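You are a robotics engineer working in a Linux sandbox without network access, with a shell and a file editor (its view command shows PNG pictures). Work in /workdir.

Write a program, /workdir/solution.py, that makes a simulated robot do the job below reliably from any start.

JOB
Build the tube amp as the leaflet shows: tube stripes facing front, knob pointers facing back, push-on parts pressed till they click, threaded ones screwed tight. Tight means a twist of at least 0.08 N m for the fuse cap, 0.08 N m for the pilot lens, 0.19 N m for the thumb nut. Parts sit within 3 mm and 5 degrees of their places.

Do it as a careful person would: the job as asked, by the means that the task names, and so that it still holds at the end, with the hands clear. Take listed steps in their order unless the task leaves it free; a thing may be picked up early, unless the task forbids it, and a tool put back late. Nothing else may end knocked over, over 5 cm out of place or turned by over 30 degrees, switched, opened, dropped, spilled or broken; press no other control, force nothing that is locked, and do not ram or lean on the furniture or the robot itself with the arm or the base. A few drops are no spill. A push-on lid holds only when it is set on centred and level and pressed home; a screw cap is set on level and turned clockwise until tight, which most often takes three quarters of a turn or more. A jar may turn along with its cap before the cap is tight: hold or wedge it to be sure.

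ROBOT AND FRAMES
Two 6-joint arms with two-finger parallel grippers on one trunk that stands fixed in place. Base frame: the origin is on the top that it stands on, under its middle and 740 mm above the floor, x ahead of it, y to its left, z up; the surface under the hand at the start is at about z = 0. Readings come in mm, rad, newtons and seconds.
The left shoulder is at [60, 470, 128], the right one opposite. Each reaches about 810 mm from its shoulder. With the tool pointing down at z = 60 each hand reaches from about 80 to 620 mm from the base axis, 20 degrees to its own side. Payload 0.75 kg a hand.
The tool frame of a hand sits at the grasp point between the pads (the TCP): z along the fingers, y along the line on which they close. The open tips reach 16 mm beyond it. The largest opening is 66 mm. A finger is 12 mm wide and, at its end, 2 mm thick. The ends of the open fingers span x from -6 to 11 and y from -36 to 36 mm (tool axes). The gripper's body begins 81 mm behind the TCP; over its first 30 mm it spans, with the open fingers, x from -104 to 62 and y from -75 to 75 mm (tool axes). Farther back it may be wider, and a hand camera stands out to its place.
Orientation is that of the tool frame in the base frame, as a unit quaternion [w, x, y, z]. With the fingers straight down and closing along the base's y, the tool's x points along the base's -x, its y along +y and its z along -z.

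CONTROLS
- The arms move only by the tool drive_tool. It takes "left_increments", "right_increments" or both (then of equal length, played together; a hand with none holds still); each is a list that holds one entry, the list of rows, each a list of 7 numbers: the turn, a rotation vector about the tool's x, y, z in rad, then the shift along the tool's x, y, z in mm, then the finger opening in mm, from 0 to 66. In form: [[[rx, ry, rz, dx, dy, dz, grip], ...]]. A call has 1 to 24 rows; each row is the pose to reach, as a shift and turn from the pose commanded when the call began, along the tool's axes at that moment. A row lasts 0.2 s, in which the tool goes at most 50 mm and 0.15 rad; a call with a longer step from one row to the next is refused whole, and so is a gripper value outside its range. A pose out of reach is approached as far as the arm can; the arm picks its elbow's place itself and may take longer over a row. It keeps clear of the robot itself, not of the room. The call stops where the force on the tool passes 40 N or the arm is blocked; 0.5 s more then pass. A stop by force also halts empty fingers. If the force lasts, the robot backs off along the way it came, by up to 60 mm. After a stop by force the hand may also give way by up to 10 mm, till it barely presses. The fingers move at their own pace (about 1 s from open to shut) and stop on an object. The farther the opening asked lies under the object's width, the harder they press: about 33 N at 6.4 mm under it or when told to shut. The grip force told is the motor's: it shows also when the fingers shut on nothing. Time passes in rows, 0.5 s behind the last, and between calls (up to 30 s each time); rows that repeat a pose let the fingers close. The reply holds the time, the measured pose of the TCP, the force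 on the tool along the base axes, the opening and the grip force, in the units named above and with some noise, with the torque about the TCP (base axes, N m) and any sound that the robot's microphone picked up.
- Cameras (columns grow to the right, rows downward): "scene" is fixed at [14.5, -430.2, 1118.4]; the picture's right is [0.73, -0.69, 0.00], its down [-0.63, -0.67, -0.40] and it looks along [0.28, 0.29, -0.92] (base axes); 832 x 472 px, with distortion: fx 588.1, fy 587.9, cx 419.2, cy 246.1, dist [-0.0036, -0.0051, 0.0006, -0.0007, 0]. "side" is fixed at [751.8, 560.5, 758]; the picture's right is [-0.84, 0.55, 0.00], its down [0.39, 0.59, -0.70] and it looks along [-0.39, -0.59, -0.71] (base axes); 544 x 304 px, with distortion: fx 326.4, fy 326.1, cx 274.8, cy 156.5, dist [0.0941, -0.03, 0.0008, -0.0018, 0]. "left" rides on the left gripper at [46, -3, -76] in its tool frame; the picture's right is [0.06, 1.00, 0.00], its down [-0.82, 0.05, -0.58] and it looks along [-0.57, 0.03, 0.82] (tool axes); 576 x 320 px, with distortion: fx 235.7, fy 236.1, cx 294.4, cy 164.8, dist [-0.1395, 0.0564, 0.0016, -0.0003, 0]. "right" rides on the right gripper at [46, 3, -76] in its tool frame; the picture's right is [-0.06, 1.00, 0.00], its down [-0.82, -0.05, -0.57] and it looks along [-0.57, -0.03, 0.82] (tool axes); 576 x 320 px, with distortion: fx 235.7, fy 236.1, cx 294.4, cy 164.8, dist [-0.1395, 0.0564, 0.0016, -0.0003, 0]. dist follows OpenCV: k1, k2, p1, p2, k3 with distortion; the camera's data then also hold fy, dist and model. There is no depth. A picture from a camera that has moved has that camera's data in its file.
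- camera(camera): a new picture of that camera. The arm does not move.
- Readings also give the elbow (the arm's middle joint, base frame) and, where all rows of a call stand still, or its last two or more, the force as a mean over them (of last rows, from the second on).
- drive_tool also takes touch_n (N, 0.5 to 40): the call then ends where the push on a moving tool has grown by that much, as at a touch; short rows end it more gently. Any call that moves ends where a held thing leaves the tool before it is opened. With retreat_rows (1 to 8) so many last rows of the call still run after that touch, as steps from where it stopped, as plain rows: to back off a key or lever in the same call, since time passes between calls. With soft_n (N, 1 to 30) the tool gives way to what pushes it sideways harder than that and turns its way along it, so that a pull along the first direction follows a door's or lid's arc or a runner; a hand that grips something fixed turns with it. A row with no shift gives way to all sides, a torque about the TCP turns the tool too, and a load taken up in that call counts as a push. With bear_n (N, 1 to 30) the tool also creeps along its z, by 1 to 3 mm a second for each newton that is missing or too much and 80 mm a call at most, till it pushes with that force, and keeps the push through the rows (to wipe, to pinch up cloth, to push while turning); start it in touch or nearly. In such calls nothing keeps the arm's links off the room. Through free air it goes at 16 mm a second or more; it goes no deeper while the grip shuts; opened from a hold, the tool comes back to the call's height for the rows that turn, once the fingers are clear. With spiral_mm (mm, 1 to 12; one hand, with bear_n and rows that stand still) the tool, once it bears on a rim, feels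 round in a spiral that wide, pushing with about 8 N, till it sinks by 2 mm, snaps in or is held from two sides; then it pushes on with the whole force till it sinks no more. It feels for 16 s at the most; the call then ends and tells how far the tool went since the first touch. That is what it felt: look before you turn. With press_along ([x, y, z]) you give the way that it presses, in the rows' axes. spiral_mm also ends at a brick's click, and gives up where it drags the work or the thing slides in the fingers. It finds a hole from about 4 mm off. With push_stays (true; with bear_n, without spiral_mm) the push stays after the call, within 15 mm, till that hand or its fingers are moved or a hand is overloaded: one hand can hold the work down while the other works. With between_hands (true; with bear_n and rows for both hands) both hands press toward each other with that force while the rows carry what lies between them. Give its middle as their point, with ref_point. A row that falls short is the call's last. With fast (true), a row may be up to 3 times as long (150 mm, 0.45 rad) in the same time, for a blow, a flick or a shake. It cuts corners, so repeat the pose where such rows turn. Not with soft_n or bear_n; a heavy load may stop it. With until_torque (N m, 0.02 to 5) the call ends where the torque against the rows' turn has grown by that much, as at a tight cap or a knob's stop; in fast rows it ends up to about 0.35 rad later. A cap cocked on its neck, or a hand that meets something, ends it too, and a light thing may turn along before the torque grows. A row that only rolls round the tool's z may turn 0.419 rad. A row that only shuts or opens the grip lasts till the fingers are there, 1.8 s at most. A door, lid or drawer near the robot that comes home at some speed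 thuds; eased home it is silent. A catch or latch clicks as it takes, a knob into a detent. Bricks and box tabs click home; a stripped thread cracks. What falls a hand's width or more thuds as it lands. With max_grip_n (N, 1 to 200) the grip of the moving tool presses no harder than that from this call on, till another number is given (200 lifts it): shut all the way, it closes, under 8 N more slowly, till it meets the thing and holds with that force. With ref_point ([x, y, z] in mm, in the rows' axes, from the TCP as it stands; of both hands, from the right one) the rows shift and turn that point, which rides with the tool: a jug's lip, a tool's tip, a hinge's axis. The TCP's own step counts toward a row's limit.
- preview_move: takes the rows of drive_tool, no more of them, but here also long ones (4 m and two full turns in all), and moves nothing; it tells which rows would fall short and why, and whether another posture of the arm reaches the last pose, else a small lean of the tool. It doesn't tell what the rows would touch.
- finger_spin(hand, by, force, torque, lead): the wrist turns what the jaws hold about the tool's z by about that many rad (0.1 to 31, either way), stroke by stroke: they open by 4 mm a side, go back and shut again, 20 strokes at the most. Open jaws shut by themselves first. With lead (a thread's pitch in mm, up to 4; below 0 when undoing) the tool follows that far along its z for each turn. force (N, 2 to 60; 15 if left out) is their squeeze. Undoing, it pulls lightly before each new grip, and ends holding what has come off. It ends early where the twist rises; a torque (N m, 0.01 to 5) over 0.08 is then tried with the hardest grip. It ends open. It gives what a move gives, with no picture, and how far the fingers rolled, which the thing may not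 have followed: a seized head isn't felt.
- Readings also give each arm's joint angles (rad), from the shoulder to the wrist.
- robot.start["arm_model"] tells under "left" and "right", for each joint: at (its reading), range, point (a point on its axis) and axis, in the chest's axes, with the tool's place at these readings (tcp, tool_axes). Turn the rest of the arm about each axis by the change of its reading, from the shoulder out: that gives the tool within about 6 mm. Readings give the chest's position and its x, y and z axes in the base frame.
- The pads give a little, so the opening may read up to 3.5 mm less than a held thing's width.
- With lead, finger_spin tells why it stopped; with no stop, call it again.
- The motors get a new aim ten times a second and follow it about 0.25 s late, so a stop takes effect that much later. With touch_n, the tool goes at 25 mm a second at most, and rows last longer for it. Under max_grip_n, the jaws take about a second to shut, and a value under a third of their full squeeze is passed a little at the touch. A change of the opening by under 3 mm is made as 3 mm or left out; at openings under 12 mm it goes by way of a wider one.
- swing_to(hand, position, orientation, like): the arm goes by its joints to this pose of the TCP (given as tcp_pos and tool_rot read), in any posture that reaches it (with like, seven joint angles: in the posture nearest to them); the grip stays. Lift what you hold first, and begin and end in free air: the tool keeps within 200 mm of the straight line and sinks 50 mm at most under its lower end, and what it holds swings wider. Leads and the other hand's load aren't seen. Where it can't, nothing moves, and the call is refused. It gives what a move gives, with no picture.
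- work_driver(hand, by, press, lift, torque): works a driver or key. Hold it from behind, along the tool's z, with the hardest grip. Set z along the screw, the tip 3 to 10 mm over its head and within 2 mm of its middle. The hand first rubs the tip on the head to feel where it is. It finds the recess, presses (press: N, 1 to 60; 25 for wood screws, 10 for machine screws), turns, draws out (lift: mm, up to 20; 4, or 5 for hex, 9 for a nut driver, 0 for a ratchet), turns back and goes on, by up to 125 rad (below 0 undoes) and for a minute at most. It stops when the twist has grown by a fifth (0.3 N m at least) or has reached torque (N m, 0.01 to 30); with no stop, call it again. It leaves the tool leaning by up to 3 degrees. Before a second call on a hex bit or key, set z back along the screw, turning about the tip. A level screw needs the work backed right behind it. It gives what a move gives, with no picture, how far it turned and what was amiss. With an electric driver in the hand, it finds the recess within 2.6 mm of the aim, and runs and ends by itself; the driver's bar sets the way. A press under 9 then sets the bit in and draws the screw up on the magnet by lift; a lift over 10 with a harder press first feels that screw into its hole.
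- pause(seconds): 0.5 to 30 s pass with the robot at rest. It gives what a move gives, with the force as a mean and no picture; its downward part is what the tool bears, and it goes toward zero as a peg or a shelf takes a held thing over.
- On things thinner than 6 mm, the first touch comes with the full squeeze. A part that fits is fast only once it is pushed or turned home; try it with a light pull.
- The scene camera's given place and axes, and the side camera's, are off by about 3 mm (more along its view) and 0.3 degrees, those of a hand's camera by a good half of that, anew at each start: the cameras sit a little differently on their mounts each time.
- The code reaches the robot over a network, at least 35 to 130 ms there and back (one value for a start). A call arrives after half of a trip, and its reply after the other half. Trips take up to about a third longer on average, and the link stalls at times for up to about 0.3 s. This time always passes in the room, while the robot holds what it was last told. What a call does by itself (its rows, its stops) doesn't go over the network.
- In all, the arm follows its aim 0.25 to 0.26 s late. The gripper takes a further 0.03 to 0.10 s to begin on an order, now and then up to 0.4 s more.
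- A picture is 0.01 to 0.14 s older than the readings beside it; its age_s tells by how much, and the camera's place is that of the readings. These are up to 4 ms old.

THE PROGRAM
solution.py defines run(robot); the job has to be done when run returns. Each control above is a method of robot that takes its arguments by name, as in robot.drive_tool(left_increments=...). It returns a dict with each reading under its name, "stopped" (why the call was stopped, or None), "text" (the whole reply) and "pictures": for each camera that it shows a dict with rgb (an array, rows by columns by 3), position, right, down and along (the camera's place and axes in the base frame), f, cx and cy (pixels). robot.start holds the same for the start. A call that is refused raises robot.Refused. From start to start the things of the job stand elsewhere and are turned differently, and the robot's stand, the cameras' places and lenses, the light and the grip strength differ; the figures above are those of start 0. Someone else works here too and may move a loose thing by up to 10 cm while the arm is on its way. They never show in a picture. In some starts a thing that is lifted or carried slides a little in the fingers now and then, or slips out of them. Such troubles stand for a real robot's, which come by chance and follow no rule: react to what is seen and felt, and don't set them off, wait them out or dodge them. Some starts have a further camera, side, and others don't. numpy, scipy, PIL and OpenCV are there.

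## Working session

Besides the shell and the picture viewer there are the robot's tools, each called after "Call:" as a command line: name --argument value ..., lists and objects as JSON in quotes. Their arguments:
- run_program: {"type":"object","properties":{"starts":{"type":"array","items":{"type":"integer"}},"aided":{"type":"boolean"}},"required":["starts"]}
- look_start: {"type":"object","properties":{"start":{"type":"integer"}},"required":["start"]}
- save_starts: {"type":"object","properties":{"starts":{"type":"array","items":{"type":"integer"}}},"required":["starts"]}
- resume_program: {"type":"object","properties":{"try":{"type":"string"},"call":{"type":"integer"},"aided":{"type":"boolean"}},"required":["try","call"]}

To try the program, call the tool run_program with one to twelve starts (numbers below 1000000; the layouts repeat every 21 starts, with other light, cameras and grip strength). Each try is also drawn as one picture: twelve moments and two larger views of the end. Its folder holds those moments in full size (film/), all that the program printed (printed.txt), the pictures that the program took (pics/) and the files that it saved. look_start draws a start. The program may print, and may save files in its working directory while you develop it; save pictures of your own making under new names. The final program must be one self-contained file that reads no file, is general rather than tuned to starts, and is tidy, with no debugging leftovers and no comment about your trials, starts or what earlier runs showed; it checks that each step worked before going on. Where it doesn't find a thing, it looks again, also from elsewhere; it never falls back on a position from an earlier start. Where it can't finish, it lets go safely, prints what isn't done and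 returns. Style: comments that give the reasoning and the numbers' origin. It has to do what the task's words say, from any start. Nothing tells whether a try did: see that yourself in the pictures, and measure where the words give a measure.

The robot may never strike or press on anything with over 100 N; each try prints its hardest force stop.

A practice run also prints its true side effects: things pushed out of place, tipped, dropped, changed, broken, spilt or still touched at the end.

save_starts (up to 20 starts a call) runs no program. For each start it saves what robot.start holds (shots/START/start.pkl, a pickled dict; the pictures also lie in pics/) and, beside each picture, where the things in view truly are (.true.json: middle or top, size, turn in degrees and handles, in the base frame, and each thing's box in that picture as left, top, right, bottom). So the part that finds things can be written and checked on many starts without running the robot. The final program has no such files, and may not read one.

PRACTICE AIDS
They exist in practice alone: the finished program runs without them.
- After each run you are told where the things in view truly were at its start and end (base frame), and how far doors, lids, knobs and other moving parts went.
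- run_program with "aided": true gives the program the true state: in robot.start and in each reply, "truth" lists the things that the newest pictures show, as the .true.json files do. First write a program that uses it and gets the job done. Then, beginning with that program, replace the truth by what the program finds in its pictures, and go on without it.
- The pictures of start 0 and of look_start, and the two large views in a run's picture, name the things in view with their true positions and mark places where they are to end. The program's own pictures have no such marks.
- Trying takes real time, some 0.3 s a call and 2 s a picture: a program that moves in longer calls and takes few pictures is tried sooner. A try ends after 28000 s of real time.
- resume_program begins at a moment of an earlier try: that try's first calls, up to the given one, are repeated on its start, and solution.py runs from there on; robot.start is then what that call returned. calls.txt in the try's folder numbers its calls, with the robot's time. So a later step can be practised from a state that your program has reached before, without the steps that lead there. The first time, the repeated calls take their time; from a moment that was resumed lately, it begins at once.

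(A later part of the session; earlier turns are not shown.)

```bash
cd /workdir && cat t97.py; cat x/dev.py x/r.py
```

```text
# shields at the second rim: estimated and true offsets, outcome
from lv import *
import re
np.set_printoptions(precision=1,suppress=True,linewidth=220,sign=' ')
S=chassis_seats(None)
def align(L,c,tc,ch):
    g=ch@inv(shift(*tc['centre'][:2])@turn(Z,rad(tc['yaw'])))
    seats=apply(ch,np.array([(*a,0) for a in KNOBS_AT+SMALL_AT+CLAMPS_AT]))[:,:2];A=[];B=[]
    for t in {tuple(t['centre']):t for cc,ll in L.items() if abs(cc-c)<200 for t in ll['truth'] or []}.values():
        if (t['name'],t['centre'][2]) in(('amp knob',68),('tube shield',87),('small tube',86)):
            q=apply(g,[t['centre']])[0][:2];i=norm(seats-q,axis=1).argmin()
            if norm(seats[i]-q)<5: A.append(q);B.append(seats[i])
    return pose(np.r_[np.mean(B,0)-np.mean(A,0),0])@g
def cases(pat):
  for run in sorted(glob.glob(pat)):
    try: L=looks(run[5:])
    except AssertionError: continue
    d=pickle.load(open(f'{run}/log.pkl','rb'));M={m['n']:m for m in d['mot']};keys=sorted(L);tc=None
    def tool(l,h,r):
        e=l['arms'][h=='right']['errors'];sh=np.add(d['start']['chest position'],d['start']['arm_model'][h]['point'][1]);w,*x=r[h+'_tool_rot']
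        q=solve_joints(sh,pose(r[h+'_tcp_pos'],Rotation.from_quat([*x,w]).as_matrix()));return pose(sh)@nudged(np.eye(4),e[6:12])@pose(-sh)@joint_frames(sh,q+e[:6])[-1]
    for c in keys[:-1]:
        l=L[c];tc=([t for t in l['truth'] or [] if t['name']=='amp chassis'] or [tc])[0]
        if 'lower>check_hold' not in l['tag']: continue
        i=[i for i,p in enumerate(l['parts']) if p['hold'] is not None][0];p=l['parts'][i]
        if p['kind']!='shield': continue
        ch=l['stands'][0][0];z=place_of(inv(ch)@p['frame'])
        if z[2]>80: continue
        nxt=keys[keys.index(c)+1];ms=[M[n] for n in range(c+1,nxt) if n in M]
        # the hold after this look
        f=re.search(r'\[%d\] SIGHT (\w+) ([\d.]+) moved \[([^\]]*)\]'%c,open(run+'/trace.txt').read())
        v=view_of(l);P=parts_of(l);q=P[i];o=[s for r in P if r is not q for s in r.solids()]+Stand(CHASSIS,[CHASSIS_BODY,*CHASSIS_FITTINGS],ch).solids()
        q.loosen((0.2,0.7,0.2),(0.4,0.2,0.4),l['tool']@shift(PAD,0,8));share=q.refine(v,o,VIEW_ERROR);hold=inv(l['tool'])@q.frame
        seat=min(S[8:11],key=lambda s:norm(place_of(s.spot)-z));sf=ch@seat.spot
        g=align(L,c,tc,ch);mid=apply(q.frame,[31*Z])[0];t=min([t for t in l['truth'] if t['name']=='tube shield'],key=lambda t:norm(apply(g,[t['centre']])[0]-mid))
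        y=unit(l['tool'][:3,1]*[1,1,0]);x=np.cross(y,-Z);x*=np.sign(x@(v.eye-q.core));B=np.array([x,y,Z])
        err=B@(apply(g,[t['centre']])[0]-mid)
        yield dict(run=run[5:],c=c,l=l,q=q,v=v,o=o,ms=ms,B=B,err=err,sf=sf,hold=hold,tool=tool,t=t,share=share,true=apply(g,[t['centre']])[0],ch=ch)
if __name__=='__main__':
  for k in cases(sys.argv[1]):
    l,B,q=k['l'],k['B'],k['q'];s=''
    for m in k['ms']:
        tag=m['tag'].split('>')[-1];T=k['tool'](l,m['h'],m['r'])@k['hold'];off=B@place_of(T-k['sf'])
        if tag in('relax','press') or off[2]>20: break
        s+=f" {tag[:4]}({off[0]:.1f} {off[1]:.1f} {off[2]:.0f})"+('POP' if 'pop' in m['text'] else '')
    cam=apply(inv(q.frame),[k['v'].eye])[0]
    print(k['run'][:3],k['run'][9:],k['c'],l['side'][0],f"az{np.degrees(np.arctan2(*(k['ch'][:3,:3].T@B[0])[1::-1])):4.0f} cam{np.hypot(*cam[:2]):3.0f},{cam[2]:3.0f} sh{k['share']:.2f} err({k['err'][0]:.1f} {k['err'][1]:.1f}) t{k['t']['tilt']}",s)


# ---- development wrapper: logs pictures, calls and state
import pickle,time,sys,os,json,traceback,builtins
np.set_printoptions(precision=1,suppress=True,linewidth=220)
LOG=[];MOT=[];SNAP=[];TR=open('trace.txt','w') if __name__!='core' else sys.stdout;DEV={}
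TNAMES={'tube shield':'shield','filter capacitor':'capacitor','power tube':'power tube','rectifier tube':'rectifier','small tube':'small tube','amp knob':'knob','tube guard':'guard'}
def trace(*a): print(f"[{DEV['robot'].n}]",*a,file=TR,flush=True)
def things(r):
    t=r.get('truth');return t if isinstance(t,list) or t is None else t['things']
def extra(r):
    L=[l for l in r['text'].split('\n') if not l.startswith(('left_','right_','time','chest','truth','stops so')) and 'joints allow' not in l]
    return ' | '.join(l[:300].split('; the commanded')[0] for l in L if l.strip())
def stack(): return '>'.join(f.name for f in traceback.extract_stack() if f.filename==stack.__code__.co_filename and f.name not in('stack','call','run','wrapped','drive','follow','glide','<lambda>','run0','<module>','logged_look'))
class Logged:
    def __init__(s,robot): s.r=robot;s.start=robot.start;s.n=0;s.last=robot.start;s.truth=things(robot.start);DEV['robot']=s
    def __getattr__(s,name):
        f=getattr(s.r,name)
        if name=='Refused': return f
        def call(**kw):
            r=f(**kw);s.n+=1;s.truth=things(r) or s.truth
            if name!='camera':
                s.last=r;h='left' if 'left_increments' in kw else 'right';o={k:(np.round(v,2).tolist() if isinstance(v,list) else v) for k,v in kw.items() if 'increments' not in k}
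                a=DEV['cell'].arms[h=='right'] if 'cell' in DEV else None;rows=kw.get(h+'_increments',[[]])[0]
                q=r[h+'_tool_rot'];MOT.append(dict(n=s.n,h=h,rows=rows,o=o,name=name,r={k:r[k] for k in r if k.startswith(h) or k in('stopped','time')},tag=stack(),text=extra(r)))
                q=r[h+'_tool_rot'];R=Rotation.from_quat([*q[1:],q[0]]).as_matrix();T=a.tool_at(solve_joints(a.shoulder,pose(r[h+'_tcp_pos'],R))) if a else np.eye(4)
                if a and a.__dict__.get('errors') is not None and DEV['cell'].chassis.frame is not None: T=inv(DEV['cell'].chassis.frame)@T
                trace('   ',h[0],'>'.join(stack().split('>')[-2:]),len(rows),o or '',f"t{r['time']:.0f} p{place_of(T)} w{r[h+'_width']} F{np.array(r[h+'_ft_force'])} Tz{np.dot(r[h+'_wrist_torque'],R[:,2]):.2f}/{r[h+'_wrist_torque'][2]:.2f}",extra(r))
            return r
        return call
def state(c):
    j=DEV.get('job');S=j.seats if j else []
    return dict(call=DEV['robot'].n,arms=[{k:np.copy(getattr(a,k)) for k in('errors','doubt','friction','opening','command')} for a in c.arms],
      stands=[(s.frame,s.doubt) for s in(c.chassis,*c.boards,c.leaflet)],unseen=bool(c.unseen),mistakes=[(k.name,p) for k,p in c.mistakes],fast=[s.fast for s in S],
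      parts=[dict(kind=p.kind.name,frame=p.frame,doubt=p.doubt.copy(),hold=p.hold,seat=S.index(p.seat) if p.seat else None,marked=isinstance(p.shape,Marked),sure=p.sure) for p in c.parts])
def restore(j,st):
    c=j.cell
    for a,d in zip(c.arms,st['arms']):
        for k in('errors','doubt','friction','opening'): v=d[k];setattr(a,k,v if v.ndim else float(v))
        a.command=a.joints+a.friction-SAG
    for s,(f,d) in zip((c.chassis,*c.boards,c.leaflet),st['stands']): s.frame,s.doubt=f,d
    c.parts=[];c.unseen=[]
    for s,f in zip(j.seats,st.get('fast',[])): s.fast=f
    for d in st['parts']:
        p=Part(KINDS[d['kind']],d['frame']);p.doubt=d['doubt'];p.sure=d.get('sure',d['seat'] is not None);c.parts.append(p)
        if d['marked']: p.shape=Marked(p.kind.shape)
        if d['seat'] is not None: p.seat=j.seats[d['seat']];p.seat.part=p
    c.mistakes=[(KINDS[k],p) for k,p in st.get('mistakes',[])]
def begin(robot,resume=None):
    """resume=(try folder, call): the state saved at that call"""
    robot=Logged(robot)
    if resume:
        now=robot.start;robot.start=pickle.load(open(f"/workdir/shots/{int(resume[0].split('start')[1])%21}/start.pkl",'rb'))
        d=pickle.load(open(f'/workdir/runs/{resume[0]}/log.pkl','rb'));pics={k:dict(p,rgb=robot.start['pictures'][k]['rgb']) for k,p in d['start']['pictures'].items() if k!='side'};robot.start=dict(robot.start,**d['start']);robot.start['pictures']=pics;robot.n=resume[1]
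    j=Job(robot)
    if resume:
        r=robot.pause(seconds=0.5)
        for a in j.cell.arms: a.note(r)
        restore(j,[s for s in d['log']+d['snap'] if s['call']==resume[1]][-1]);SNAP.extend(s for s in d['snap'] if s['call']<=resume[1])
    return j
def snap(j): SNAP.append(state(j.cell));dump()
_jinit=Job.__init__
def _j(j,robot): _jinit(j,robot);DEV['job']=j
Job.__init__=_j
def where(p,s):
    f=inv(s.frame)@p.frame;return f"rel{place_of(f)} tilt{np.degrees(angle_between(axis_of(f),Z)):.1f} yaw{np.degrees(yaw_of(f)):.0f}"
def wrap_method(cls,name,after):
    f=getattr(cls,name)
    def wrapped(self,*a,**k):
        try: r=f(self,*a,**k)
        except Trouble as e: trace(name.upper(),'TROUBLE',e);raise
        try: trace(name.upper(),after(self,r,*a,**k))
        except Exception as e: trace('devbug',repr(e))
        return r
    setattr(cls,name,wrapped)
def tilt_of(T): return round(np.degrees(angle_between(axis_of(T),-Z)))
wrap_method(Cell,'inspect',lambda c,r,p:f"{'' if r else 'TROUBLE the '}{describe(p)} {truth_of(p)}")
wrap_method(Cell,'examine',lambda c,r,p,v:f"{p.kind.name} v{len(v)} {[round(100*x) for x in r]}")
wrap_method(Planner,'plan',lambda s,m,p,seat:f"{p.kind.name} {m.arm.side} cost {m.cost:.1f} tilt {tilt_of(p.frame@m.grasp)}/{tilt_of(m.seat.frame@m.spin@m.grasp)} at {apply(m.grasp,[[PAD,0,7.5]])[0]} to {'seat' if m.seat is seat else place_of(m.seat.frame)} stroke {m.stroke:.1f}")
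wrap_method(Planner,'plan_stroke',lambda s,m,p:f"{m.arm.side} cost {m.cost:.1f} tilt {tilt_of(m.grasp)} stroke {m.stroke:.1f}")
wrap_method(Fitter,'sight',lambda s,r,p,v,*a:f"{r} {getattr(p,'share',0) or 0:.2f} moved {getattr(p,'moved',0)} {where(p,p.seat) if p.seat else ''} {truth_of(p)}")
_refine=Thing.refine
def _r(t,*a,**k):
    f=t.frame;t.share=_refine(t,*a,**k);d=twist_between(f,t.frame);t.moved=np.r_[np.degrees(d[:3]),d[3:]];return t.share
Thing.refine=_r
_look=Cell.look
def logged_look(c,arm):
    v=_look(c,arm);LOG.append(dict(state(c),side=arm.side,frame=v.frame,vdoubt=v.doubt,joints=v.joints,tracked=v.tracked,width=arm.width,tool=arm.tool,tag=stack(),truth=DEV['robot'].truth))
    trace('  look',arm.side[0],'tracked' if v.tracked else '');return v
Cell.look=logged_look
_init=Cell.__init__
def _i(c,robot): _init(c,robot);DEV['cell']=c
Cell.__init__=_i
def truth_of(p,frame=None):
    c=DEV['cell'];T=DEV['robot'].truth
    if not T: return ''
    DEV['tc']=tc=([t for t in T if t['name']=='amp chassis'] or [DEV.get('tc')])[0]
    if tc is None: return ''
    g=c.chassis.frame@inv(shift(*tc['centre'][:2])@turn(Z,rad(tc['yaw']))@shift(0,1));f=inv(g)@(p.frame if frame is None else frame)
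    mid=apply(f,[[0,0,p.kind.height/2]])[0];ts=sorted([t for t in T if TNAMES.get(t['name'])==p.kind.name],key=lambda t:norm(mid-t['centre']))
    if not ts or norm(mid-ts[0]['centre'])>60: return ''
    t=ts[0];return f"TRUE-est {t['centre']-mid} tilt {t['tilt']}/{np.degrees(angle_between(axis_of(f),Z)):.0f}"+(f" yaw {np.degrees(wrap(rad(t['yaw'])-yaw_of(f))):.0f}" if p.kind.marked or not p.kind.round else '')
def describe(p): return f"{p.kind.name}@{p.core.round()} ax{(axis_of(p.frame)*100).round()}"
def dump(): pickle.dump(dict(log=LOG,mot=MOT,snap=SNAP,start={k:x if k!='pictures' else {n:{a:b for a,b in p.items() if a!='rgb'} for n,p in x.items()} for k,x in DEV['robot'].start.items()}),open('log.pkl','wb'))
def held(arm):
    p=arm.part;f=arm.tool@p.hold;return f
def rel(f,s): f=inv(s.frame)@f;return f"rel{place_of(f)} tilt{np.degrees(angle_between(axis_of(f),Z)):.1f} yaw{np.degrees(yaw_of(f)):.0f}"
wrap_method(Fitter,'set_in',lambda s,r,p,m:rel(held(m.arm),m.seat))
wrap_method(Fitter,'press',lambda s,r,a,*k:f"{r} "+(rel(held(a),a.part.seat) if a.part else ''))
wrap_method(Fitter,'stroke',lambda s,r,a,p,*k:f"{r} "+rel(held(a),p.seat))
wrap_method(Planner,'plan_push',lambda s,r,p:f"{describe(p)} {r[0].side} tilt {tilt_of(r[1])} at {place_of(r[1])} push {r[2]}")
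wrap_method(Planner,'plan_press',lambda s,r,p,o:f"{r[0].side} tilt {tilt_of(r[1])}")
wrap_method(Cell,'read_mark',lambda c,r,p:f"{r if r is None else round(np.degrees(r),1)} {where(p,p.seat)} {truth_of(p)}")
wrap_method(Part,'match',lambda p,r,v,s:f"v{len(v)} {r[0]:.2f} {r[1]:.2f}"+(' '+where(p,p.seat) if p.seat else ''))
_fill=Job.fill
def _f(j,s):
    i=j.seats.index(s);trace('SEAT',i,s.kind.name)
    try: _fill(j,s)
    except Trouble as e: trace('FILL TROUBLE',e);raise
    DONE.append(f"{i}@{DEV['robot'].n}");snap(j)
Job.fill=_f;DONE=[]
_print=print
def print(*a,**k):
    if k: return _print(*a,**k)
    _print(f"[{DEV['robot'].n}]",*[str(x)[:150] for x in a]);trace('PRINT',*a)
wrap_method(Job,'check_seated',lambda j,r,s,a:f"{r and round(r,1)} {where(s.part,s)} {truth_of(s.part)}")
wrap_method(Cell,'find_parts',lambda c,r,*a:'missing '+str([k.name for k in KINDS.values() if c.missing(k)])+' '+' '.join(describe(p) for p in r if len(r)<4 or p.kind.count==1))
def run(robot):
    j=begin(robot,RESUME);c=j.cell;t0=time.process_time();w0=time.time()
    try:
        if not RESUME: j.persist(c.get_to_know,j.empty_hands);snap(j);DONE.append(f"known@{DEV['robot'].n}")
        for i in TODO or range(19):
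            s=j.seats[i];c.ear.clicks=0;j.planner.snags=[]
            if not s.fast and not j.persist(lambda:j.fill(s),lambda:j.recover(s)) and not s.filled: raise Trouble('seat %d'%i)
            j.empty_hands()
    except Trouble as e: print('GAVE UP',e)
    except Exception as e: _print('CRASH',repr(e),[(f.name,f.lineno) for f in traceback.extract_tb(e.__traceback__)][-4:])
    try: j.withdraw()
    except Exception as e: _print('withdraw',repr(e))
    dump();_print(DONE[-1:],len(DONE),f'cpu {time.process_time()-t0:.0f} wall {time.time()-w0:.0f}');trace('DONE',*DONE)
```

```bash
cd /workdir; ls runs/042_start181; grep -h "EXP" runs/042*/trace.txt | cut -c1-230
```

```text
calls.txt
film
film.png
log.pkl
pics
printed.txt
solution.py
trace.txt
[547] EXP top (1.4 -0.4 59.1)(0.2 0.1 57.1)(0.5 -0.6 52.7)(-0.4 0.6 50.3)
[555] EXP A SPIRAL1(-2.7 0.4 1.5)   (0.8 0.0 24.1)(0.7 0.1 17.7)(-0.0 0.1 14.0)(-0.7 -1.6 10.0)(-0.3 -1.0 9.5)(-0.4 -0.7 9.3)
[566] EXP B SPIRAL1(-3.1 0.2 1.6)   (0.9 -0.6 24.1)(-1.5 0.2 21.5)(0.0 -0.7 16.1)(-0.4 1.4 15.5)(0.0 -0.0 13.6)(-0.0 -0.5 10.3)(0.1 -0.3 9.4)(-0.7 -0.3 9.3)
[577] EXP A IN   (1.0 1.3 24.5)(-1.1 0.1 20.8)(-0.2 -0.3 15.8)(1.2 0.0 14.6)(0.6 0.4 12.4)(-1.9 -0.9 11.6)(0.6 -0.4 9.4)(-0.1 -0.2 9.4)(-0.6 -0.2 5.0)
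[587] EXP B IN   (1.2 -0.0 17.3)(-0.1 0.0 17.8)(-2.0 0.4 16.2)(0.4 0.4 12.6)(1.1 -0.2 9.7)(-0.7 -1.0 9.6)(-0.6 0.0 5.6)(-0.8 0.1 3.9)
[597] EXP A SPIRAL1(-1.9 0.0 1.6)   (1.7 -0.3 16.2)(-0.7 0.7 17.7)(0.1 1.1 14.4)(-0.5 0.1 13.3)(0.3 -0.0 11.0)(0.6 0.3 9.9)(0.5 0.4 9.8)
[608] EXP B IN   (0.3 0.0 23.4)(-1.1 0.3 21.9)(-0.5 0.2 19.6)(-0.2 -0.5 15.1)(-0.5 0.2 12.7)(0.4 0.1 10.3)(-0.2 0.1 9.4)(-0.8 0.1 6.8)(-0.7 0.1 4.9)
[618] EXP A SPIRAL1.5(-2.7 -0.1 1.7)   (2.1 -0.4 16.4)(0.4 -0.6 16.2)(0.2 0.4 13.4)(-1.3 1.0 13.1)(-0.1 -0.1 10.7)(-0.4 0.1 9.7)(-0.2 -0.2 9.5)
[629] EXP B SPIRAL1.5(-2.7 0.1 1.8)   (-0.2 -0.2 25.4)(-1.0 0.5 22.8)(0.0 -0.1 17.2)(0.1 -0.1 15.8)(-0.5 0.4 13.8)(0.1 -0.5 10.9)(-0.0 -0.3 9.7)(-0.6 -0.2 9.7)
[641] EXP A SPIRAL1(-1.5 -0.2 1.8)   (0.7 0.2 25.9)(-1.6 0.3 20.6)(-0.5 -0.5 16.8)(-0.5 -0.7 15.6)(1.5 0.1 13.3)(0.0 0.4 11.7)(-0.2 0.8 10.2)(-1.0 0.8 9.7)(-0.9 0.7 9.6)
[652] EXP B IN   (-0.4 -0.3 23.4)(-0.4 -0.2 23.5)(-2.2 0.1 19.6)(0.5 0.5 14.3)(0.2 -0.4 11.9)(0.0 -0.3 9.7)(-0.5 -0.2 8.7)(-0.5 -0.2 6.2)(-0.5 -0.1 4.4)
[712] EXP top (0.4 -1.5 59.5)(0.0 2.0 57.2)(0.1 -0.0 54.8)(0.1 -1.3 52.7)(0.2 0.5 49.6)
[720] EXP A SPIRAL1(-0.6 1.8 1.1)   (-0.1 -0.7 22.2)(-0.5 -0.2 15.2)(-0.1 -0.3 12.2)(0.4 -0.3 9.8)(-0.7 0.0 9.0)(-0.8 0.0 9.1)
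[731] EXP B SPIRAL1(1.3 1.1 1.3)   (1.3 0.2 25.2)(-0.1 2.4 25.0)(0.1 -0.7 20.0)(-0.4 -0.8 15.1)(0.2 0.6 11.7)(0.3 0.1 8.9)(0.2 0.2 9.0)(0.1 0.3 8.9)
[742] EXP A SPIRAL1.5(0.5 2.8 0.7)   (-0.8 -0.5 25.1)(0.0 0.1 22.3)(0.1 2.1 21.5)(0.5 -0.1 17.3)(-0.1 -0.3 11.6)(-0.2 -0.1 10.2)(-0.3 -0.6 8.9)(-0.3 0.0 9.0)
[754] EXP B SPIRAL1.5(-0.1 2.5 0.8)   (0.2 -0.8 22.3)(0.0 0.9 23.1)(0.1 0.4 18.8)(-0.1 0.3 14.4)(-0.1 0.2 12.6)(0.2 0.0 10.3)(-0.0 0.2 8.7)(-0.2 0.8 8.7)(-1.1 0.8 8.4)
[765] EXP A OUT1(-0.1 0.9 8.0)   (0.9 -0.2 24.5)(-0.3 1.8 25.0)(0.3 0.1 20.5)(0.2 -0.5 12.4)(-0.8 -0.2 11.0)(0.6 0.1 9.8)(0.4 0.5 8.8)(0.2 0.6 8.8)
[771] EXP B SPIRAL1(-2.8 2.0 0.7) POP  (0.1 -2.3 10.7)(0.4 -0.8 10.2)(-0.2 -0.4 9.2)
[783] EXP A SPIRAL1.5(-0.7 1.9 -0.8)  SNAP (2.1 -0.7 22.4)(1.6 2.6 25.3)(-0.9 -1.1 19.9)(0.1 1.2 14.0)(0.5 -1.3 11.4)(-0.5 -1.1 9.1)(0.2 1.8 7.3)(-0.2 1.3 6.5)(-0.2 1.2 6.6)
[1177] EXP top (1.4 -2.0 59.1)(0.9 -0.4 56.5)(-0.4 0.9 53.4)(-0.8 1.0 51.0)(0.7 0.1 48.9)
[1186] EXP A OUT1(-0.6 -0.4 9.4)   (0.1 -1.9 22.6)(-0.7 0.1 16.4)(-0.7 -0.2 13.2)(0.2 0.1 11.4)(-0.0 -0.1 9.5)(-0.0 -0.1 9.5)(-0.0 -0.1 9.5)
[1196] EXP B OUT1(-0.9 -1.1 9.5)   (1.2 -2.5 23.2)(0.5 -0.7 21.7)(0.9 -0.4 16.7)(-0.5 0.7 11.5)(0.3 -0.5 9.8)(0.5 -1.1 9.6)(-0.2 -1.1 9.4)
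[1206] EXP A OUT1.5(0.3 0.1 10.7)   (1.7 -2.7 24.7)(0.7 -0.9 23.0)(0.5 0.3 16.4)(-0.9 0.5 12.4)(0.6 -0.5 10.2)(0.2 -0.6 10.0)(-0.1 -0.7 9.8)
[1216] EXP B OUT1.5(-1.0 -1.2 9.4) POP  (1.5 -2.9 22.0)(0.7 -1.1 20.7)(0.3 -1.1 15.9)(0.2 -0.3 11.8)(0.2 -0.2 9.8)(0.0 -0.3 9.6)(-0.0 -0.5 9.7)
[1223] EXP A OUT1(-1.4 -0.5 9.2)   (2.2 1.6 11.5)(0.9 -0.3 10.2)(-1.4 0.2 9.4)(-1.0 0.1 9.5)
[1231] EXP B OUT1(0.1 -1.4 9.7)   (1.9 -0.3 12.3)(-0.4 0.7 12.9)(0.1 -1.5 9.7)(0.1 -1.4 9.6)(-0.1 -0.8 9.9)
[1239] EXP A OUT1.5(-1.2 -1.2 9.5)   (2.7 -1.0 16.2)(0.1 1.0 11.1)(-0.9 0.3 9.7)(-1.2 0.0 9.5)(-1.1 -0.8 9.5)
[1247] EXP B OUT1.5(-0.5 -1.2 9.7)   (3.1 0.9 12.8)(0.3 1.7 12.2)(-0.2 -0.8 11.3)(-0.0 -1.2 10.0)(-0.0 -1.2 10.0)
[1255] EXP A OUT1(-2.4 1.1 8.8)   (2.5 -0.8 12.6)(1.7 -0.3 12.3)(0.4 -0.8 10.6)(-0.2 0.0 9.7)(-0.1 0.0 9.7)
[1263] EXP B OUT1(-0.5 -1.4 10.3)   (3.7 -2.2 13.1)(-0.1 -1.3 12.3)(-0.2 0.0 11.3)(0.3 -0.9 10.6)(-0.1 -1.1 10.4)
```

```bash
cd /workdir && cat src/f_cell.py
```

```text
# ------------------------------------------------------------------------------------------------
# The work cell: what stands where, and ways through it
# ------------------------------------------------------------------------------------------------

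TABLE = box((-150, 900), (-900, 900), (-100, 0))
# The stretch of table that the arms can work on.
FIELD_X, FIELD_Y = (80, 580), (-580, 505)
HALVES = ((10, FIELD_Y[1]), (FIELD_Y[0], -10))  # the left arm's share of it and the right arm's
TALLEST = 110  # no loose part is higher: a tube in its ring reaches 103


def rod(start, end, radius):
    middle = aligned(pose(np.add(start, end) / 2), np.subtract(end, start))
    return Solid(middle, np.array([radius, radius, norm(np.subtract(end, start)) / 2]), True)


class Cell:
    def __init__(self, robot):
        self.robot, self.ear = robot, Ear()
        self.arms = [Arm(robot, side, self.ear) for side in ("left", "right")]
        self.random = np.random.default_rng(1)
        # The trunk is a pole that rises from the origin and leans back by 0.3; each arm stands on a foot under its shoulder.
        # All are taken as wide as the robot itself keeps its arms off them.
        self.furniture = [TABLE, cylinder(0, 0, (0, 90), 55), rod((0, 0, 0), (-240, 0, 800), 52)]
        self.furniture += [cylinder(*arm.shoulder[:2], zs, radius) for arm in self.arms for zs, radius in (((0, 90), 120), ((0, 130), 92))]
        self.chassis = Stand(CHASSIS, [CHASSIS_BODY, *CHASSIS_FITTINGS])
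        self.boards = [Stand(TUBE_BOARD, [BOARD_BODY, *TUBE_BOARD_FITTINGS]), Stand(KNOB_BOARD, [BOARD_BODY, *KNOB_BOARD_FITTINGS])]
        self.leaflet = Stand(LEAFLET, [LEAFLET_BODY])
        self.seats, self.parts = chassis_seats(self.chassis), []
        self.unseen = [box(FIELD_X, FIELD_Y, (0, STUD_TOP)), box((480, 700), (-660, -170), (0, 300))]  # may hold things not yet found
        self.last_seen = {}  # by kind, where a missing part last was
        self.mistakes = []  # kind and place of what looked like a part only from afar

    def things(self, but=()):
        """The solids of all that stands on the table."""
        return [solid for thing in [self.chassis, *self.boards, self.leaflet, *self.parts] if thing not in but for solid in thing.solids()]

    def loose_solids(self, but=()):
        return [solid for part in self.parts if not part.seat and part not in but for solid in part.solids()]

    def solids(self, arm, but=()):
        """All that this arm must keep clear of."""
        other = self.other(arm)
        joints = [place_of(frame) for frame in joint_frames(other.shoulder, other.joints)]
        links = [rod(joints[1], joints[2], 50), rod(joints[2], joints[4], 50), box((-105, 65), (-78, 78), (-230, TIP)).moved(other.tool)]
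        return self.furniture + links + self.things([*but, arm.part])

    def gaps(self, arm, joints, opening, solids, load=None):
        """The least gap between the solids and the arm, its hand and its load (spheres in tool axes)."""
        spheres = hand_spheres(opening) if load is None else np.vstack([hand_spheres(opening), load])
        links, radii = arm_spheres(arm.shoulder, joints)
        return np.minimum(clearance(solids, apply(arm.tool_at(joints), spheres[:, :3]), spheres[:, 3]),
                          clearance(solids, links[..., 4:, :], radii[4:]))

    def route(self, arm, goal):
        """Joint angles, a row apart, on a free way to the goal. Ways grow from both ends, first upward and then
        at random, till two of them can be joined."""
        ends, solids = np.array([arm.joints, goal]), self.solids(arm)
        opening, load = (arm.width, arm.part.load) if arm.part else (max(arm.opening, arm.width), None)
        outline = BODY_SPHERES[:, :3] if load is None else np.vstack([BODY_SPHERES, load])[:, :3]
        end_gaps = [(group, self.gaps(arm, ends, opening, group, load)) for group in (solids, self.unseen)]

        def leg(start, end):
            """Steps that move no part of the hand by much more than 12 mm."""
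            points = apply(arm.tool_at(np.linspace(start, end, 13)), np.vstack([outline, TIP * Z]))
            return np.linspace(start, end, int(norm(np.diff(points, axis=0), axis=-1).max()) + 2)[1:]

        def free(start, end, boldness):
            """The hand strays some 10 mm from a fast path; near the ends it may be as close to things as it is there."""
            path = leg(start, end)
            allowance = 0.2 * (1 - boldness) * norm(place_of(arm.tool_at(path))[:, None] - place_of(arm.tool_at(ends)), axis=-1) - 1.5
            return all(np.all(self.gaps(arm, path, opening, group, load) >= np.minimum((gaps + allowance).min(1), 20 - 10 * boldness))
                       for group, gaps in end_gaps)

        def raised(joints, height):
            """The tool that much higher, or if that is out of reach, the wrist drawn in with its angles kept."""
            out = arm.joints_for(shift(z=height) @ arm.tool_at(joints))
            if joint_slack(out) > 0 and np.abs(out - joints).max() < 0.8:
                return out
            return np.clip(joints + height / 400 * np.array([0, -1, 0, 0, np.cos(joints[3]), 0]), JOINT_LOW, JOINT_HIGH)

        def stops():
            trees = [[[end]] for end in ends]
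            if free(*ends, 0):
                return ends
            for n in range(400):
                tree, others, boldness = trees[n % 2], trees[1 - n % 2], min(n / 150, 1)
                if n < 8:
                    way, stop = tree[-1], raised(tree[-1][-1], 45)
                else:
                    way = tree[self.random.integers(len(tree))]
                    stop = raised(way[-1], self.random.uniform(0, 80)) + self.random.normal(0, self.random.uniform(0.02, 0.4), 6)
                if joint_slack(stop) >= 0 and free(way[-1], stop, boldness):
                    tree.append(way + [stop])
                    for other in sorted(others, key=lambda other: norm(other[-1] - stop))[:4]:
                        if free(stop, other[-1], boldness):
                            return (tree[-1] + other[::-1])[::1 - 2 * (n % 2)]
            raise Trouble(f"no free way for the {arm.side} arm")

        way = stops()
        path = np.vstack([leg(start, end) for start, end in zip(way, way[1:])])
        # Three steps make a row in the open, one near things.
        row = np.cumsum(1 / np.clip(self.gaps(arm, path, opening, solids, load) // 8, 1, 3) + 1e-6).astype(int)
        return path[np.r_[np.diff(row, prepend=0)[:-1] > 0, True]]

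    def travel(self, arm, joints):
        stopped = arm.follow(self.route(arm, joints), rest=1)
        if stopped:
            raise Trouble(f"the {arm.side} arm was stopped on its way: {stopped}")

    def other(self, arm):
        return self.arms[1 - self.arms.index(arm)]

    def park(self, arm):
        """Beside its own foot an arm is out of the other's way and out of the scene camera's view of the table."""
        joints = arm.joints_for(shift(200, np.sign(arm.shoulder[1]) * 560, 300) @ HAND_DOWN)
        if np.abs(joints - arm.joints).max() > 0.15:
            self.travel(arm, joints)

    def viewpoints(self, arm, targets, distances, tilts, count=150):
        """Free postures that aim the hand's camera at one of the targets, from a distance and at an angle from
        straight above within these bounds. Gives their joint angles and camera poses."""
        n, random = 8000, self.random
        about = turn(Z, random.uniform(0, 2 * np.pi, n))
        cameras = about @ turn(Y, rad(random.uniform(*tilts, n))) @ turn(Z, random.uniform(0, 2 * np.pi, n)) @ HAND_DOWN
        aim = cameras[:, :3, :3] @ unit(np.array([0, -0.25, 1]))  # the fingers cover part of the picture's lower half
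        cameras[:, :3, 3] = random.choice(np.reshape(targets, (-1, 3)), n) - aim * random.uniform(*distances, (n, 1))
        joints = arm.joints_for(cameras @ inv(arm.mount))
        keep = np.flatnonzero(joint_slack(joints) > 0.03)[:3 * count]
        if len(keep):
            keep = keep[self.gaps(arm, joints[keep], arm.opening, self.solids(arm) + self.unseen) >= 18][:count]
        return joints[keep], cameras[keep]

    def look_from_best(self, arm, joints, merits):
        """Takes a picture from the posture of the highest merit, less a little for the way there."""
        for i in np.argsort(0.1 * np.abs(joints - arm.joints).max(1) - merits)[:8]:
            try:
                self.travel(arm, joints[i])
                return self.look(arm)
            except Trouble:
                continue
        raise Trouble(f"the {arm.side} arm finds no place to look from")

    def look(self, arm):
        """A picture by the hand's camera. Where it shows the chassis, that tells the arm's errors and
        how far the chassis has slid: a Kalman update of both."""
        view, chassis = arm.picture(), self.chassis
        if arm.part:
            arm.part.move(arm.tool @ arm.part.hold)

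        def seen_through_errors():
            """The twist of the chassis that the picture would show for each error and each slide."""
            lever = carried(place_of(chassis.frame) - place_of(arm.tool @ arm.mount))
            return np.hstack([-lever @ arm.error_slopes(), np.eye(6)]), lever

        slopes, lever = seen_through_errors()
        doubt, unmodelled = block_diag(arm.doubt, chassis.doubt), lever @ VIEW_ERROR @ lever.T
        prior = slopes @ doubt @ slopes.T + unmodelled
        found = fit(view, CHASSIS, chassis.frame, 2 * prior, self.things()[1:])
        # Right fits hit 60 to 90 percent of the marks, wrong ones under 40.
        view.tracked = found is not None and found.hits >= 40 and found.share >= 0.5
        if view.tracked:
            seen, noise = found.alone(chassis.frame, 2 * prior)
            noise += unmodelled + spread((0.25, 0.25, 0.05), 0.15)  # a model error, as for all things
            seen, errors, frame, change = inv(view.frame) @ nudged(chassis.frame, seen), arm.errors, chassis.frame, np.zeros(24)
            for _ in range(2):
                slopes, _ = seen_through_errors()
                gain = doubt @ slopes.T @ inv(slopes @ doubt @ slopes.T + noise)
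                change = gain @ (twist_between(chassis.frame, arm.tool @ arm.mount @ seen) + slopes @ change)
                arm.errors, chassis.frame = errors + change[:18], nudged(frame, change[18:])
            doubt = (np.eye(24) - gain @ slopes) @ doubt
            arm.doubt, chassis.doubt = doubt[:18, :18], doubt[18:, 18:]
            arm.locate(view)
            for part in self.parts:
                if part is arm.part:
                    part.move(arm.tool @ part.hold)
                elif part.seat:
                    part.move(chassis.frame @ inv(frame) @ part.frame)
        return view

    def slid(self):
        """Allows for the chassis having slid a little under a push."""
        self.chassis.doubt = self.chassis.doubt + spread((0, 0, 0.15), (0.4, 0.4, 0))

    def calibrate(self, arm):
        """Looks at the chassis from the postures that tell most about the arm's errors. Gives the views."""
        targets = apply(self.chassis.frame, grid((-120, 120), (-70, 40), 10).reshape(-1, 3) + PLATE * Z)
        joints, _ = self.viewpoints(arm, targets, (170, 300), (0, 50))
        views = []
        while sum(view.tracked for view in views) < 7:  # after seven the next view is foreseen within 0.5 mm
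            if len(views) > 14:
                raise Trouble(f"the {arm.side} camera does not make out the chassis")
            news = [np.linalg.slogdet(np.eye(6) + inv(4 * VIEW_ERROR) @ slopes @ arm.doubt @ slopes.T)[1]
                    for slopes in map(arm.error_slopes, joints)]
            views.append(self.look_from_best(arm, joints, 0.4 * np.array(news)))
            joints = joints[np.abs(joints - arm.joints).max(1) > 0.15]
        return views

    def survey(self, arm, xs, ys, times=3):
        """Takes pictures till the table within these bounds has been seen so many times from near, as far as the arm can."""
        def sighted(camera):
            """Marks the points that lie in the picture's upper part or between the fingers."""
            x, y, z = np.moveaxis((points - camera[..., None, :3, 3]) @ camera[..., :3, :3], -1, 0)
            steep = camera[..., None, 2, 3] > 0.62 * np.sqrt(x * x + y * y + z * z)
            return steep & (z < 380) & (y > -0.62 * z) & (np.abs(x) < 1.1 * z) & ((y < -0.12 * z) | (y < 0.6 * z) & (np.abs(x) < 0.25 * z))

        points = self.places(xs, ys)[::5, ::5].reshape(-1, 3)
        points = points[clearance(self.obstacles(self.parts), points[:, None] + 10 * Z, 0) > 0]
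        joints, cameras = self.viewpoints(arm, points, (210, 310), (0, 35), 300)
        sights, views = sighted(cameras), []
        wanted = times * sights.any(0).astype(float)
        while len(views) < 5 * times and len(joints) and (wanted > 0).mean() > 0.04:
            merits = (sights * wanted ** 2).sum(1)
            views.append(self.look_from_best(arm, joints, 3 * merits / merits.max()))
            wanted = np.maximum(wanted - sighted(views[-1].frame), 0)
            fresh = norm(place_of(cameras) - views[-1].eye, axis=1) > 70
            joints, cameras, sights = joints[fresh], cameras[fresh], sights[fresh]
        return views

    def scene_views(self):
        for arm in self.arms:
            self.park(arm)
        return [View(self.ear.listen(self.robot.camera(camera="scene"))["pictures"]["scene"], "scene")]

    def get_to_know(self):
        """Finds chassis and boards in the scene camera's picture, learns the arms' errors and finds the parts."""
        scene = self.scene_views()
        self.chassis.search(scene, (180, 480), (-200, 120))
        self.chassis.doubt = np.zeros((6, 6))  # it defines the world till it is touched
        self.boards[0].search(scene, (240, 440), (140, 360))
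        self.boards[1].search(scene, (240, 440), (-480, -280))
        self.unseen[0] = box(FIELD_X, FIELD_Y, (0, TALLEST))
        views = []
        for arm, ys in zip(self.arms, HALVES):
            fresh = self.calibrate(arm) + self.survey(arm, FIELD_X, ys)
            self.park(arm)
            for view in fresh:
                arm.locate(view)
            views += fresh
        self.leaflet.search([view for view in views if view.eye[1] < -150], (460, 580), (-480, -340), (-16, 17))
        self.find_parts(KINDS.values(), views, FIELD_X, FIELD_Y)
        self.unseen = []
        lens = KINDS["pilot lens"]  # if it hides its dome, the fuse cap may have been taken for it
        if not all(self.inspect(part) for part in list(self.parts) if part.kind is lens):
            self.look_for(lens)

    def follow_stands(self):
        """Finds out by the scene camera whether someone has moved the chassis or a board, with all that is on it."""
        scene = self.scene_views()
        for stand in (self.chassis, *self.boards):
            (x, y, _), yaw, moved = place_of(stand.frame), np.degrees(yaw_of(stand.frame)), Stand(stand.shape, stand.body)
            stayed = moved.search(scene, (x - 4, x + 4), (y - 4, y + 4), (yaw, yaw + 1))
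            if moved.search(scene, (x - 112, x + 112), (y - 112, y + 112), (yaw - 40, yaw + 41)) > 1.3 * stayed:
                for part in self.parts:
                    if stand.covers(part.core):
                        part.move(moved.frame @ inv(stand.frame) @ part.frame)
                stand.frame, stand.doubt = moved.frame, moved.doubt

    def missing(self, kind):
        return kind.count - sum(part.kind is kind for part in self.parts)

    def look_for(self, kind):
        """Surveys the table till no part of this kind is missing: first round the place where one was last seen."""
        areas, place = [(FIELD_X, FIELD_Y)], self.last_seen.pop(kind, None)
        if place is not None:  # it may have been moved by 100 mm, or have rolled
            areas.insert(0, (np.clip(place[0] + [-130, 130], *FIELD_X), np.clip(place[1] + [-130, 130], *FIELD_Y)))
        for xs, ys in areas:
            if not self.missing(kind):
                return
            views, known = [], self.unseen
            self.unseen = known + [box(xs, ys, (0, TALLEST))]
            try:
                for arm, half in zip(self.arms, HALVES):
                    if np.ptp(np.clip(ys, *half)) > 10:
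                        self.park(self.other(arm))
                        views += self.survey(arm, xs, np.clip(ys, *half))
            finally:
                self.unseen = known
            for _ in range(2 if xs is not FIELD_X else 4):
                for part in self.find_parts([kind], views, xs, ys) if self.missing(kind) else ():
                    self.inspect(part)

    def floors(self, points):
        """The places under these points on which something may rest."""
        places = points * [1.0, 1, 0]
        for stand in (*self.boards, self.chassis):
            places[stand.covers(places), 2] = 2 * stand.body[0].half[2]
        return places

    def places(self, xs, ys):
        return self.floors(grid(xs, ys, 4))

    def rings(self, kind):
        """The seats in which the boards hold parts of this kind."""
        tubes, knobs = self.boards
        rings = {"small tube": (tubes, SMALL_RINGS, 10.5, 6), "power tube": (tubes, BIG_RINGS, 10, 14), "rectifier": (tubes, BIG_RINGS, 10, 14),
                 "fuse cap": (knobs, [FUSE_RING], 8.7, 21), "pilot lens": (knobs, [LENS_RING], 9, 7), "guard": (knobs, [(0, -60)], 20, 0)}
        board, places, height, depth = rings.get(kind.name, (None, [], 0, 0))
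        return [Seat(kind, board, shift(*at, height), (depth,) * (depth > 0), 2) for at in places]

    def sockets(self, kind):
        """All seats in which a loose part of this kind may stand."""
        return self.rings(kind) + [seat for seat in self.seats if seat.kind is kind and not seat.fast]

    def obstacles(self, but=()):
        """The solids in which no part can be: all but the tops that it may rest on."""
        fittings = [solid for board in self.boards for solid in board.solids()[1:]]
        return self.furniture[1:] + fittings + self.things([*but, *self.boards])

    def find_parts(self, kinds, views, xs, ys):
        """Adds the parts of these kinds that are missing from the list, as far as the views show them within the bounds. Gives them."""
        for stand in (*self.boards, self.leaflet):
            for view in views:
                if norm(view.eye - place_of(stand.frame)) < 450:
                    stand.refine(view, self.things([stand]))
        places, known = self.places(xs, ys), len(self.parts)
        weights = view_weights(views, places + 15 * Z, self.things())

        def plausibility(kind, frame):
            """Parts are laid out on their board, and what has proved a mistake is tried again only for want of anything better."""
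            core = apply(frame, [kind.core * Z])[0]
            astray = self.boards[kind.board].solids()[0].distance(core) > 130
            return 0.75 ** astray * 0.6 ** sum(kind is mistaken and norm(place - core) < 15 for mistaken, place in self.mistakes)

        for kind in filter(self.missing, kinds):
            homes = [seat for seat in self.sockets(kind) if seat.part or seat not in self.seats]
            found = seek(kind, views, places, weights, self.furniture + self.things(), homes, [seat.frame for seat in homes], self.random)
            for score, frame in sorted(((score * plausibility(kind, frame), frame) for score, frame in found), key=lambda find: -find[0]):
                if self.missing(kind) and score > 0.25 and kind.fits_among(self.loose_solids(), frame, 5):
                    self.parts.append(Part(kind, frame))
        return self.parts[known:]

    def look_closely(self, arm, part, earlier):
        """A picture of the part from near, from another side than the earlier ones and so that its ends and mark show."""
        joints, cameras = self.viewpoints(arm, part.core, (125, 190), (0, 66))
        eyes, others = place_of(cameras), [solid for solid in self.things([part]) if solid.half.min() > 5]

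        def shown(points, cameras):
            hidden = [np.any([solid.hides(points, eye, 3) for solid in others], 0) for eye in place_of(cameras)]
            return arm.would_show(cameras, points) & ~np.array(hidden, bool).reshape(len(cameras), len(points))

        def mark_shown(cameras):
            """For each camera and each spin of the part: how squarely the mark would show, from 0 to 1."""
            frames = part.frame @ turn(Z, rad(np.arange(0, 360, 15)))
            middles = apply(frames, [part.kind.shape.mark[:, :3].mean(0)])[:, 0]
            square = np.clip(3 * part.kind.shape.facing_mark(apply(inv(frames), place_of(cameras))).T - 1.1, 0, 1)
            return square * shown(middles, cameras) * (middles[:, 2] > part.core[2] - 45)

        sights = unit(eyes - part.core)
        apart = np.min([angle_between(sights, view.eye - part.core) for view in earlier] + [np.full(len(eyes), rad(55))], 0)
        slant = np.abs(np.sin(2 * angle_between(sights, axis_of(part.frame))))
        whole = shown(apply(part.frame, np.r_[part.kind.spheres[:, :3], [part.kind.core * Z]]), cameras).mean(1)
        merits = 2 * apart + slant + 4 * whole - norm(eyes - part.core, axis=1) / 150
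        if isinstance(part.shape, Marked):
            merits += 5 * mark_shown(cameras)[:, 0]
        elif part.kind.marked:
            searched = mark_shown(np.reshape([view.frame for view in earlier], (-1, 4, 4))).max(0, initial=0)
            merits += 10 * np.maximum(mark_shown(cameras) - searched, 0).mean(1)
        return self.look_from_best(arm, joints, merits)

    def nearest_arm(self, point):
        return min(self.arms, key=lambda arm: norm(point - arm.shoulder))

    def examine(self, part, views):
        """Finds the part's pose in close views. Gives its likeness plus the share of its edges that are hit, by how much
        it beats every quite different pose, and how clearly its mark shows."""
        kind, others = part.kind, self.things([part])
        places = self.places(*(part.core[:2, None] + [-8, 8]))
        # A loose neighbour that seems to be in its way may itself be wrongly placed.
        solids = [TABLE] + self.things([other for other in self.parts if not kind.fits_among(other.solids(), part.frame, 3)])
        found = seek(kind, views, places, view_weights(views, places + 15 * Z, others), solids, self.sockets(kind), [part.frame], self.random)
        score, frame = found[0]
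        rival = max([other for other, way in found if axis_of(way) @ axis_of(frame) < 0.5], default=0)
        part.frame, part.doubt = frame, spread(4, 2)
        share, mark = part.match(views, others)
        return score + share, score - rival, mark

    def inspect(self, part):
        """Takes close pictures till the part's pose is beyond doubt. Says whether it is there, and else drops it from the list."""
        arm = self.nearest_arm(part.core)
        self.park(self.other(arm))
        views = [self.look_closely(arm, part, [])]
        while len(views) < (7 if part.kind.marked else 5):
            views.append(self.look_closely(arm, part, views))
            score, lead, mark = self.examine(part, views)
            clear = lead > 0.05 and mark > CLEAR_MARK + 0.05 or len(views) > 3 and mark > CLEAR_MARK
            if clear and score > part.kind.clutter + 0.15 or len(views) > 2 and score < 0.8:
                break
        if mark < CLEAR_MARK:
            part.shape = part.kind.shape
        if score < part.kind.clutter:
            self.mistakes.append((part.kind, part.core))
        if self.is_twin(part, views, score):
            return False
        if score < part.kind.clutter:
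            self.unseen += part.solids() if score > 0.85 else []  # something may be there all the same
            self.lose(part)
            return False
        part.straighten()
        part.sure = part.checked = True
        return True

    def read_mark(self, part):
        """Takes close pictures of a seated part till its mark shows. Gives how far that is turned from its place, or None."""
        arm, views = self.nearest_arm(apply(part.seat.frame, [(0, -150, 100)])[0]), []  # a stripe shows only from the front
        self.park(self.other(arm))
        while len(views) < 4:
            views.append(self.look_closely(arm, part, views))
            expected, part.frame, part.doubt = part.frame, part.seat.frame, spread(0.7, 0.7)
            if part.match(views, self.things([part]))[1] > CLEAR_MARK and len(views) > 1:
                return yaw_of(inv(part.seat.frame) @ part.frame)
            if not part.oriented:
                part.frame, part.shape = expected, Marked(part.kind.shape)
        return None

    def is_twin(self, part, views, score):
        """Whether the close views show the part's twin rather than itself. If so, the two change names in the list."""
        kind = KINDS.get(part.kind.twin)
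        listed = [other for other in self.parts if other.kind is kind]
        if not kind or part.sure or any(other.sure for other in listed):
            return False
        twin, rest = part.taken_for(kind), [other for other in self.parts if other not in (part, *listed)]
        self.parts[self.parts.index(part)] = twin
        twin.sure = self.examine(twin, views)[0] > max(score, kind.clutter)
        self.parts = rest + ([twin] + [other.taken_for(part.kind) for other in listed] if twin.sure else [part] + listed)
        return twin.sure

    def lose(self, part):
        self.parts.remove(part)
        self.last_seen[part.kind], part.seat = part.core, None
```

```bash
cd /workdir && grep -n "TROUBLE\|PRINT" runs/040_start191/trace.txt | cut -c1-220 | head -40; cat ed.py; cat tr.sh
```

```text
949:[720] SET_IN TROUBLE the shield has levered another part out
950:[720] FILL TROUBLE the shield has levered another part out
951:[720] PRINT Trouble: the shield has levered another part out.
960:[727] SET_IN TROUBLE the left arm was stopped: stopped in row 4 (left hand): the force on the tool passed its limit at 40 N (the readings are from after the stop); the commanded pose is now the measured one
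961:[727] PRINT Trouble: the left arm was stopped: stopped in row 4 (left hand): the force on the tool passed its limit at 40 N (the readings are from after the stop); the commanded pose is now the measured one.
968:[732] SET_IN TROUBLE the left arm was stopped: stopped in row 6 (left hand): the force on the tool passed its limit at 40 N (the readings are from after the stop); the commanded pose is now the measured one
969:[732] PRINT Trouble: the left arm was stopped: stopped in row 6 (left hand): the force on the tool passed its limit at 40 N (the readings are from after the stop); the commanded pose is now the measured one.
976:[737] SET_IN TROUBLE the left arm was stopped: stopped in row 6 (left hand): the force on the tool passed its limit at 40 N (the readings are from after the stop); the commanded pose is now the measured one
977:[737] PRINT Trouble: the left arm was stopped: stopped in row 6 (left hand): the force on the tool passed its limit at 40 N (the readings are from after the stop); the commanded pose is now the measured one.
984:[742] SET_IN TROUBLE the left arm was stopped: stopped in row 6 (left hand): the force on the tool passed its limit at 40 N (the readings are from after the stop); the commanded pose is now the measured one
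985:[742] PRINT Trouble: the left arm was stopped: stopped in row 6 (left hand): the force on the tool passed its limit at 40 N (the readings are from after the stop); the commanded pose is now the measured one.
992:[747] SET_IN TROUBLE the left arm was stopped: stopped in row 7 (left hand): the force on the tool passed its limit at 40 N (the readings are from after the stop); the commanded pose is now the measured one
993:[747] PRINT Trouble: the left arm was stopped: stopped in row 7 (left hand): the force on the tool passed its limit at 40 N (the readings are from after the stop); the commanded pose is now the measured one.
1000:[752] SET_IN TROUBLE the left arm was stopped: stopped in row 5 (left hand): the force on the tool passed its limit at 40 N (the readings are from after the stop); the commanded pose is now the measured one
1001:[752] PRINT Trouble: the left arm was stopped: stopped in row 5 (left hand): the force on the tool passed its limit at 40 N (the readings are from after the stop); the commanded pose is now the measured one.
1002:[752] PRINT GAVE UP seat 10
1009:[757] SET_IN TROUBLE the left arm was stopped: stopped in row 6 (left hand): the force on the tool passed its limit at 40 N (the readings are from after the stop); the commanded pose is now the measured one
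import os;os.chdir('/workdir')
def sub(f,a,b,n=1):
    s=open(f).read();assert s.count(a)>=1,(f,a);open(f,'w').write(s.replace(a,b) if n==0 else s.replace(a,b,n))
def between(f,a,b,new):
    s=open(f).read();i=s.index(a);j=s.index(b,i) if b else len(s);open(f,'w').write(s[:i]+new+s[j:])
#!/bin/bash
# tr.sh run from to  : trace lines between calls
awk -v a=$2 -v b=$3 '{n=substr($1,2)+0; if(n>=a&&n<=b)print}' runs/$1/trace.txt | sed 's/ \+/ /g; s/\[ /[/g; s/stopped in row/STOP/; s/(right hand)//; s/(left hand)//; s/(the readings are from after the stop)//' | cut -c1-${4:-190}
```

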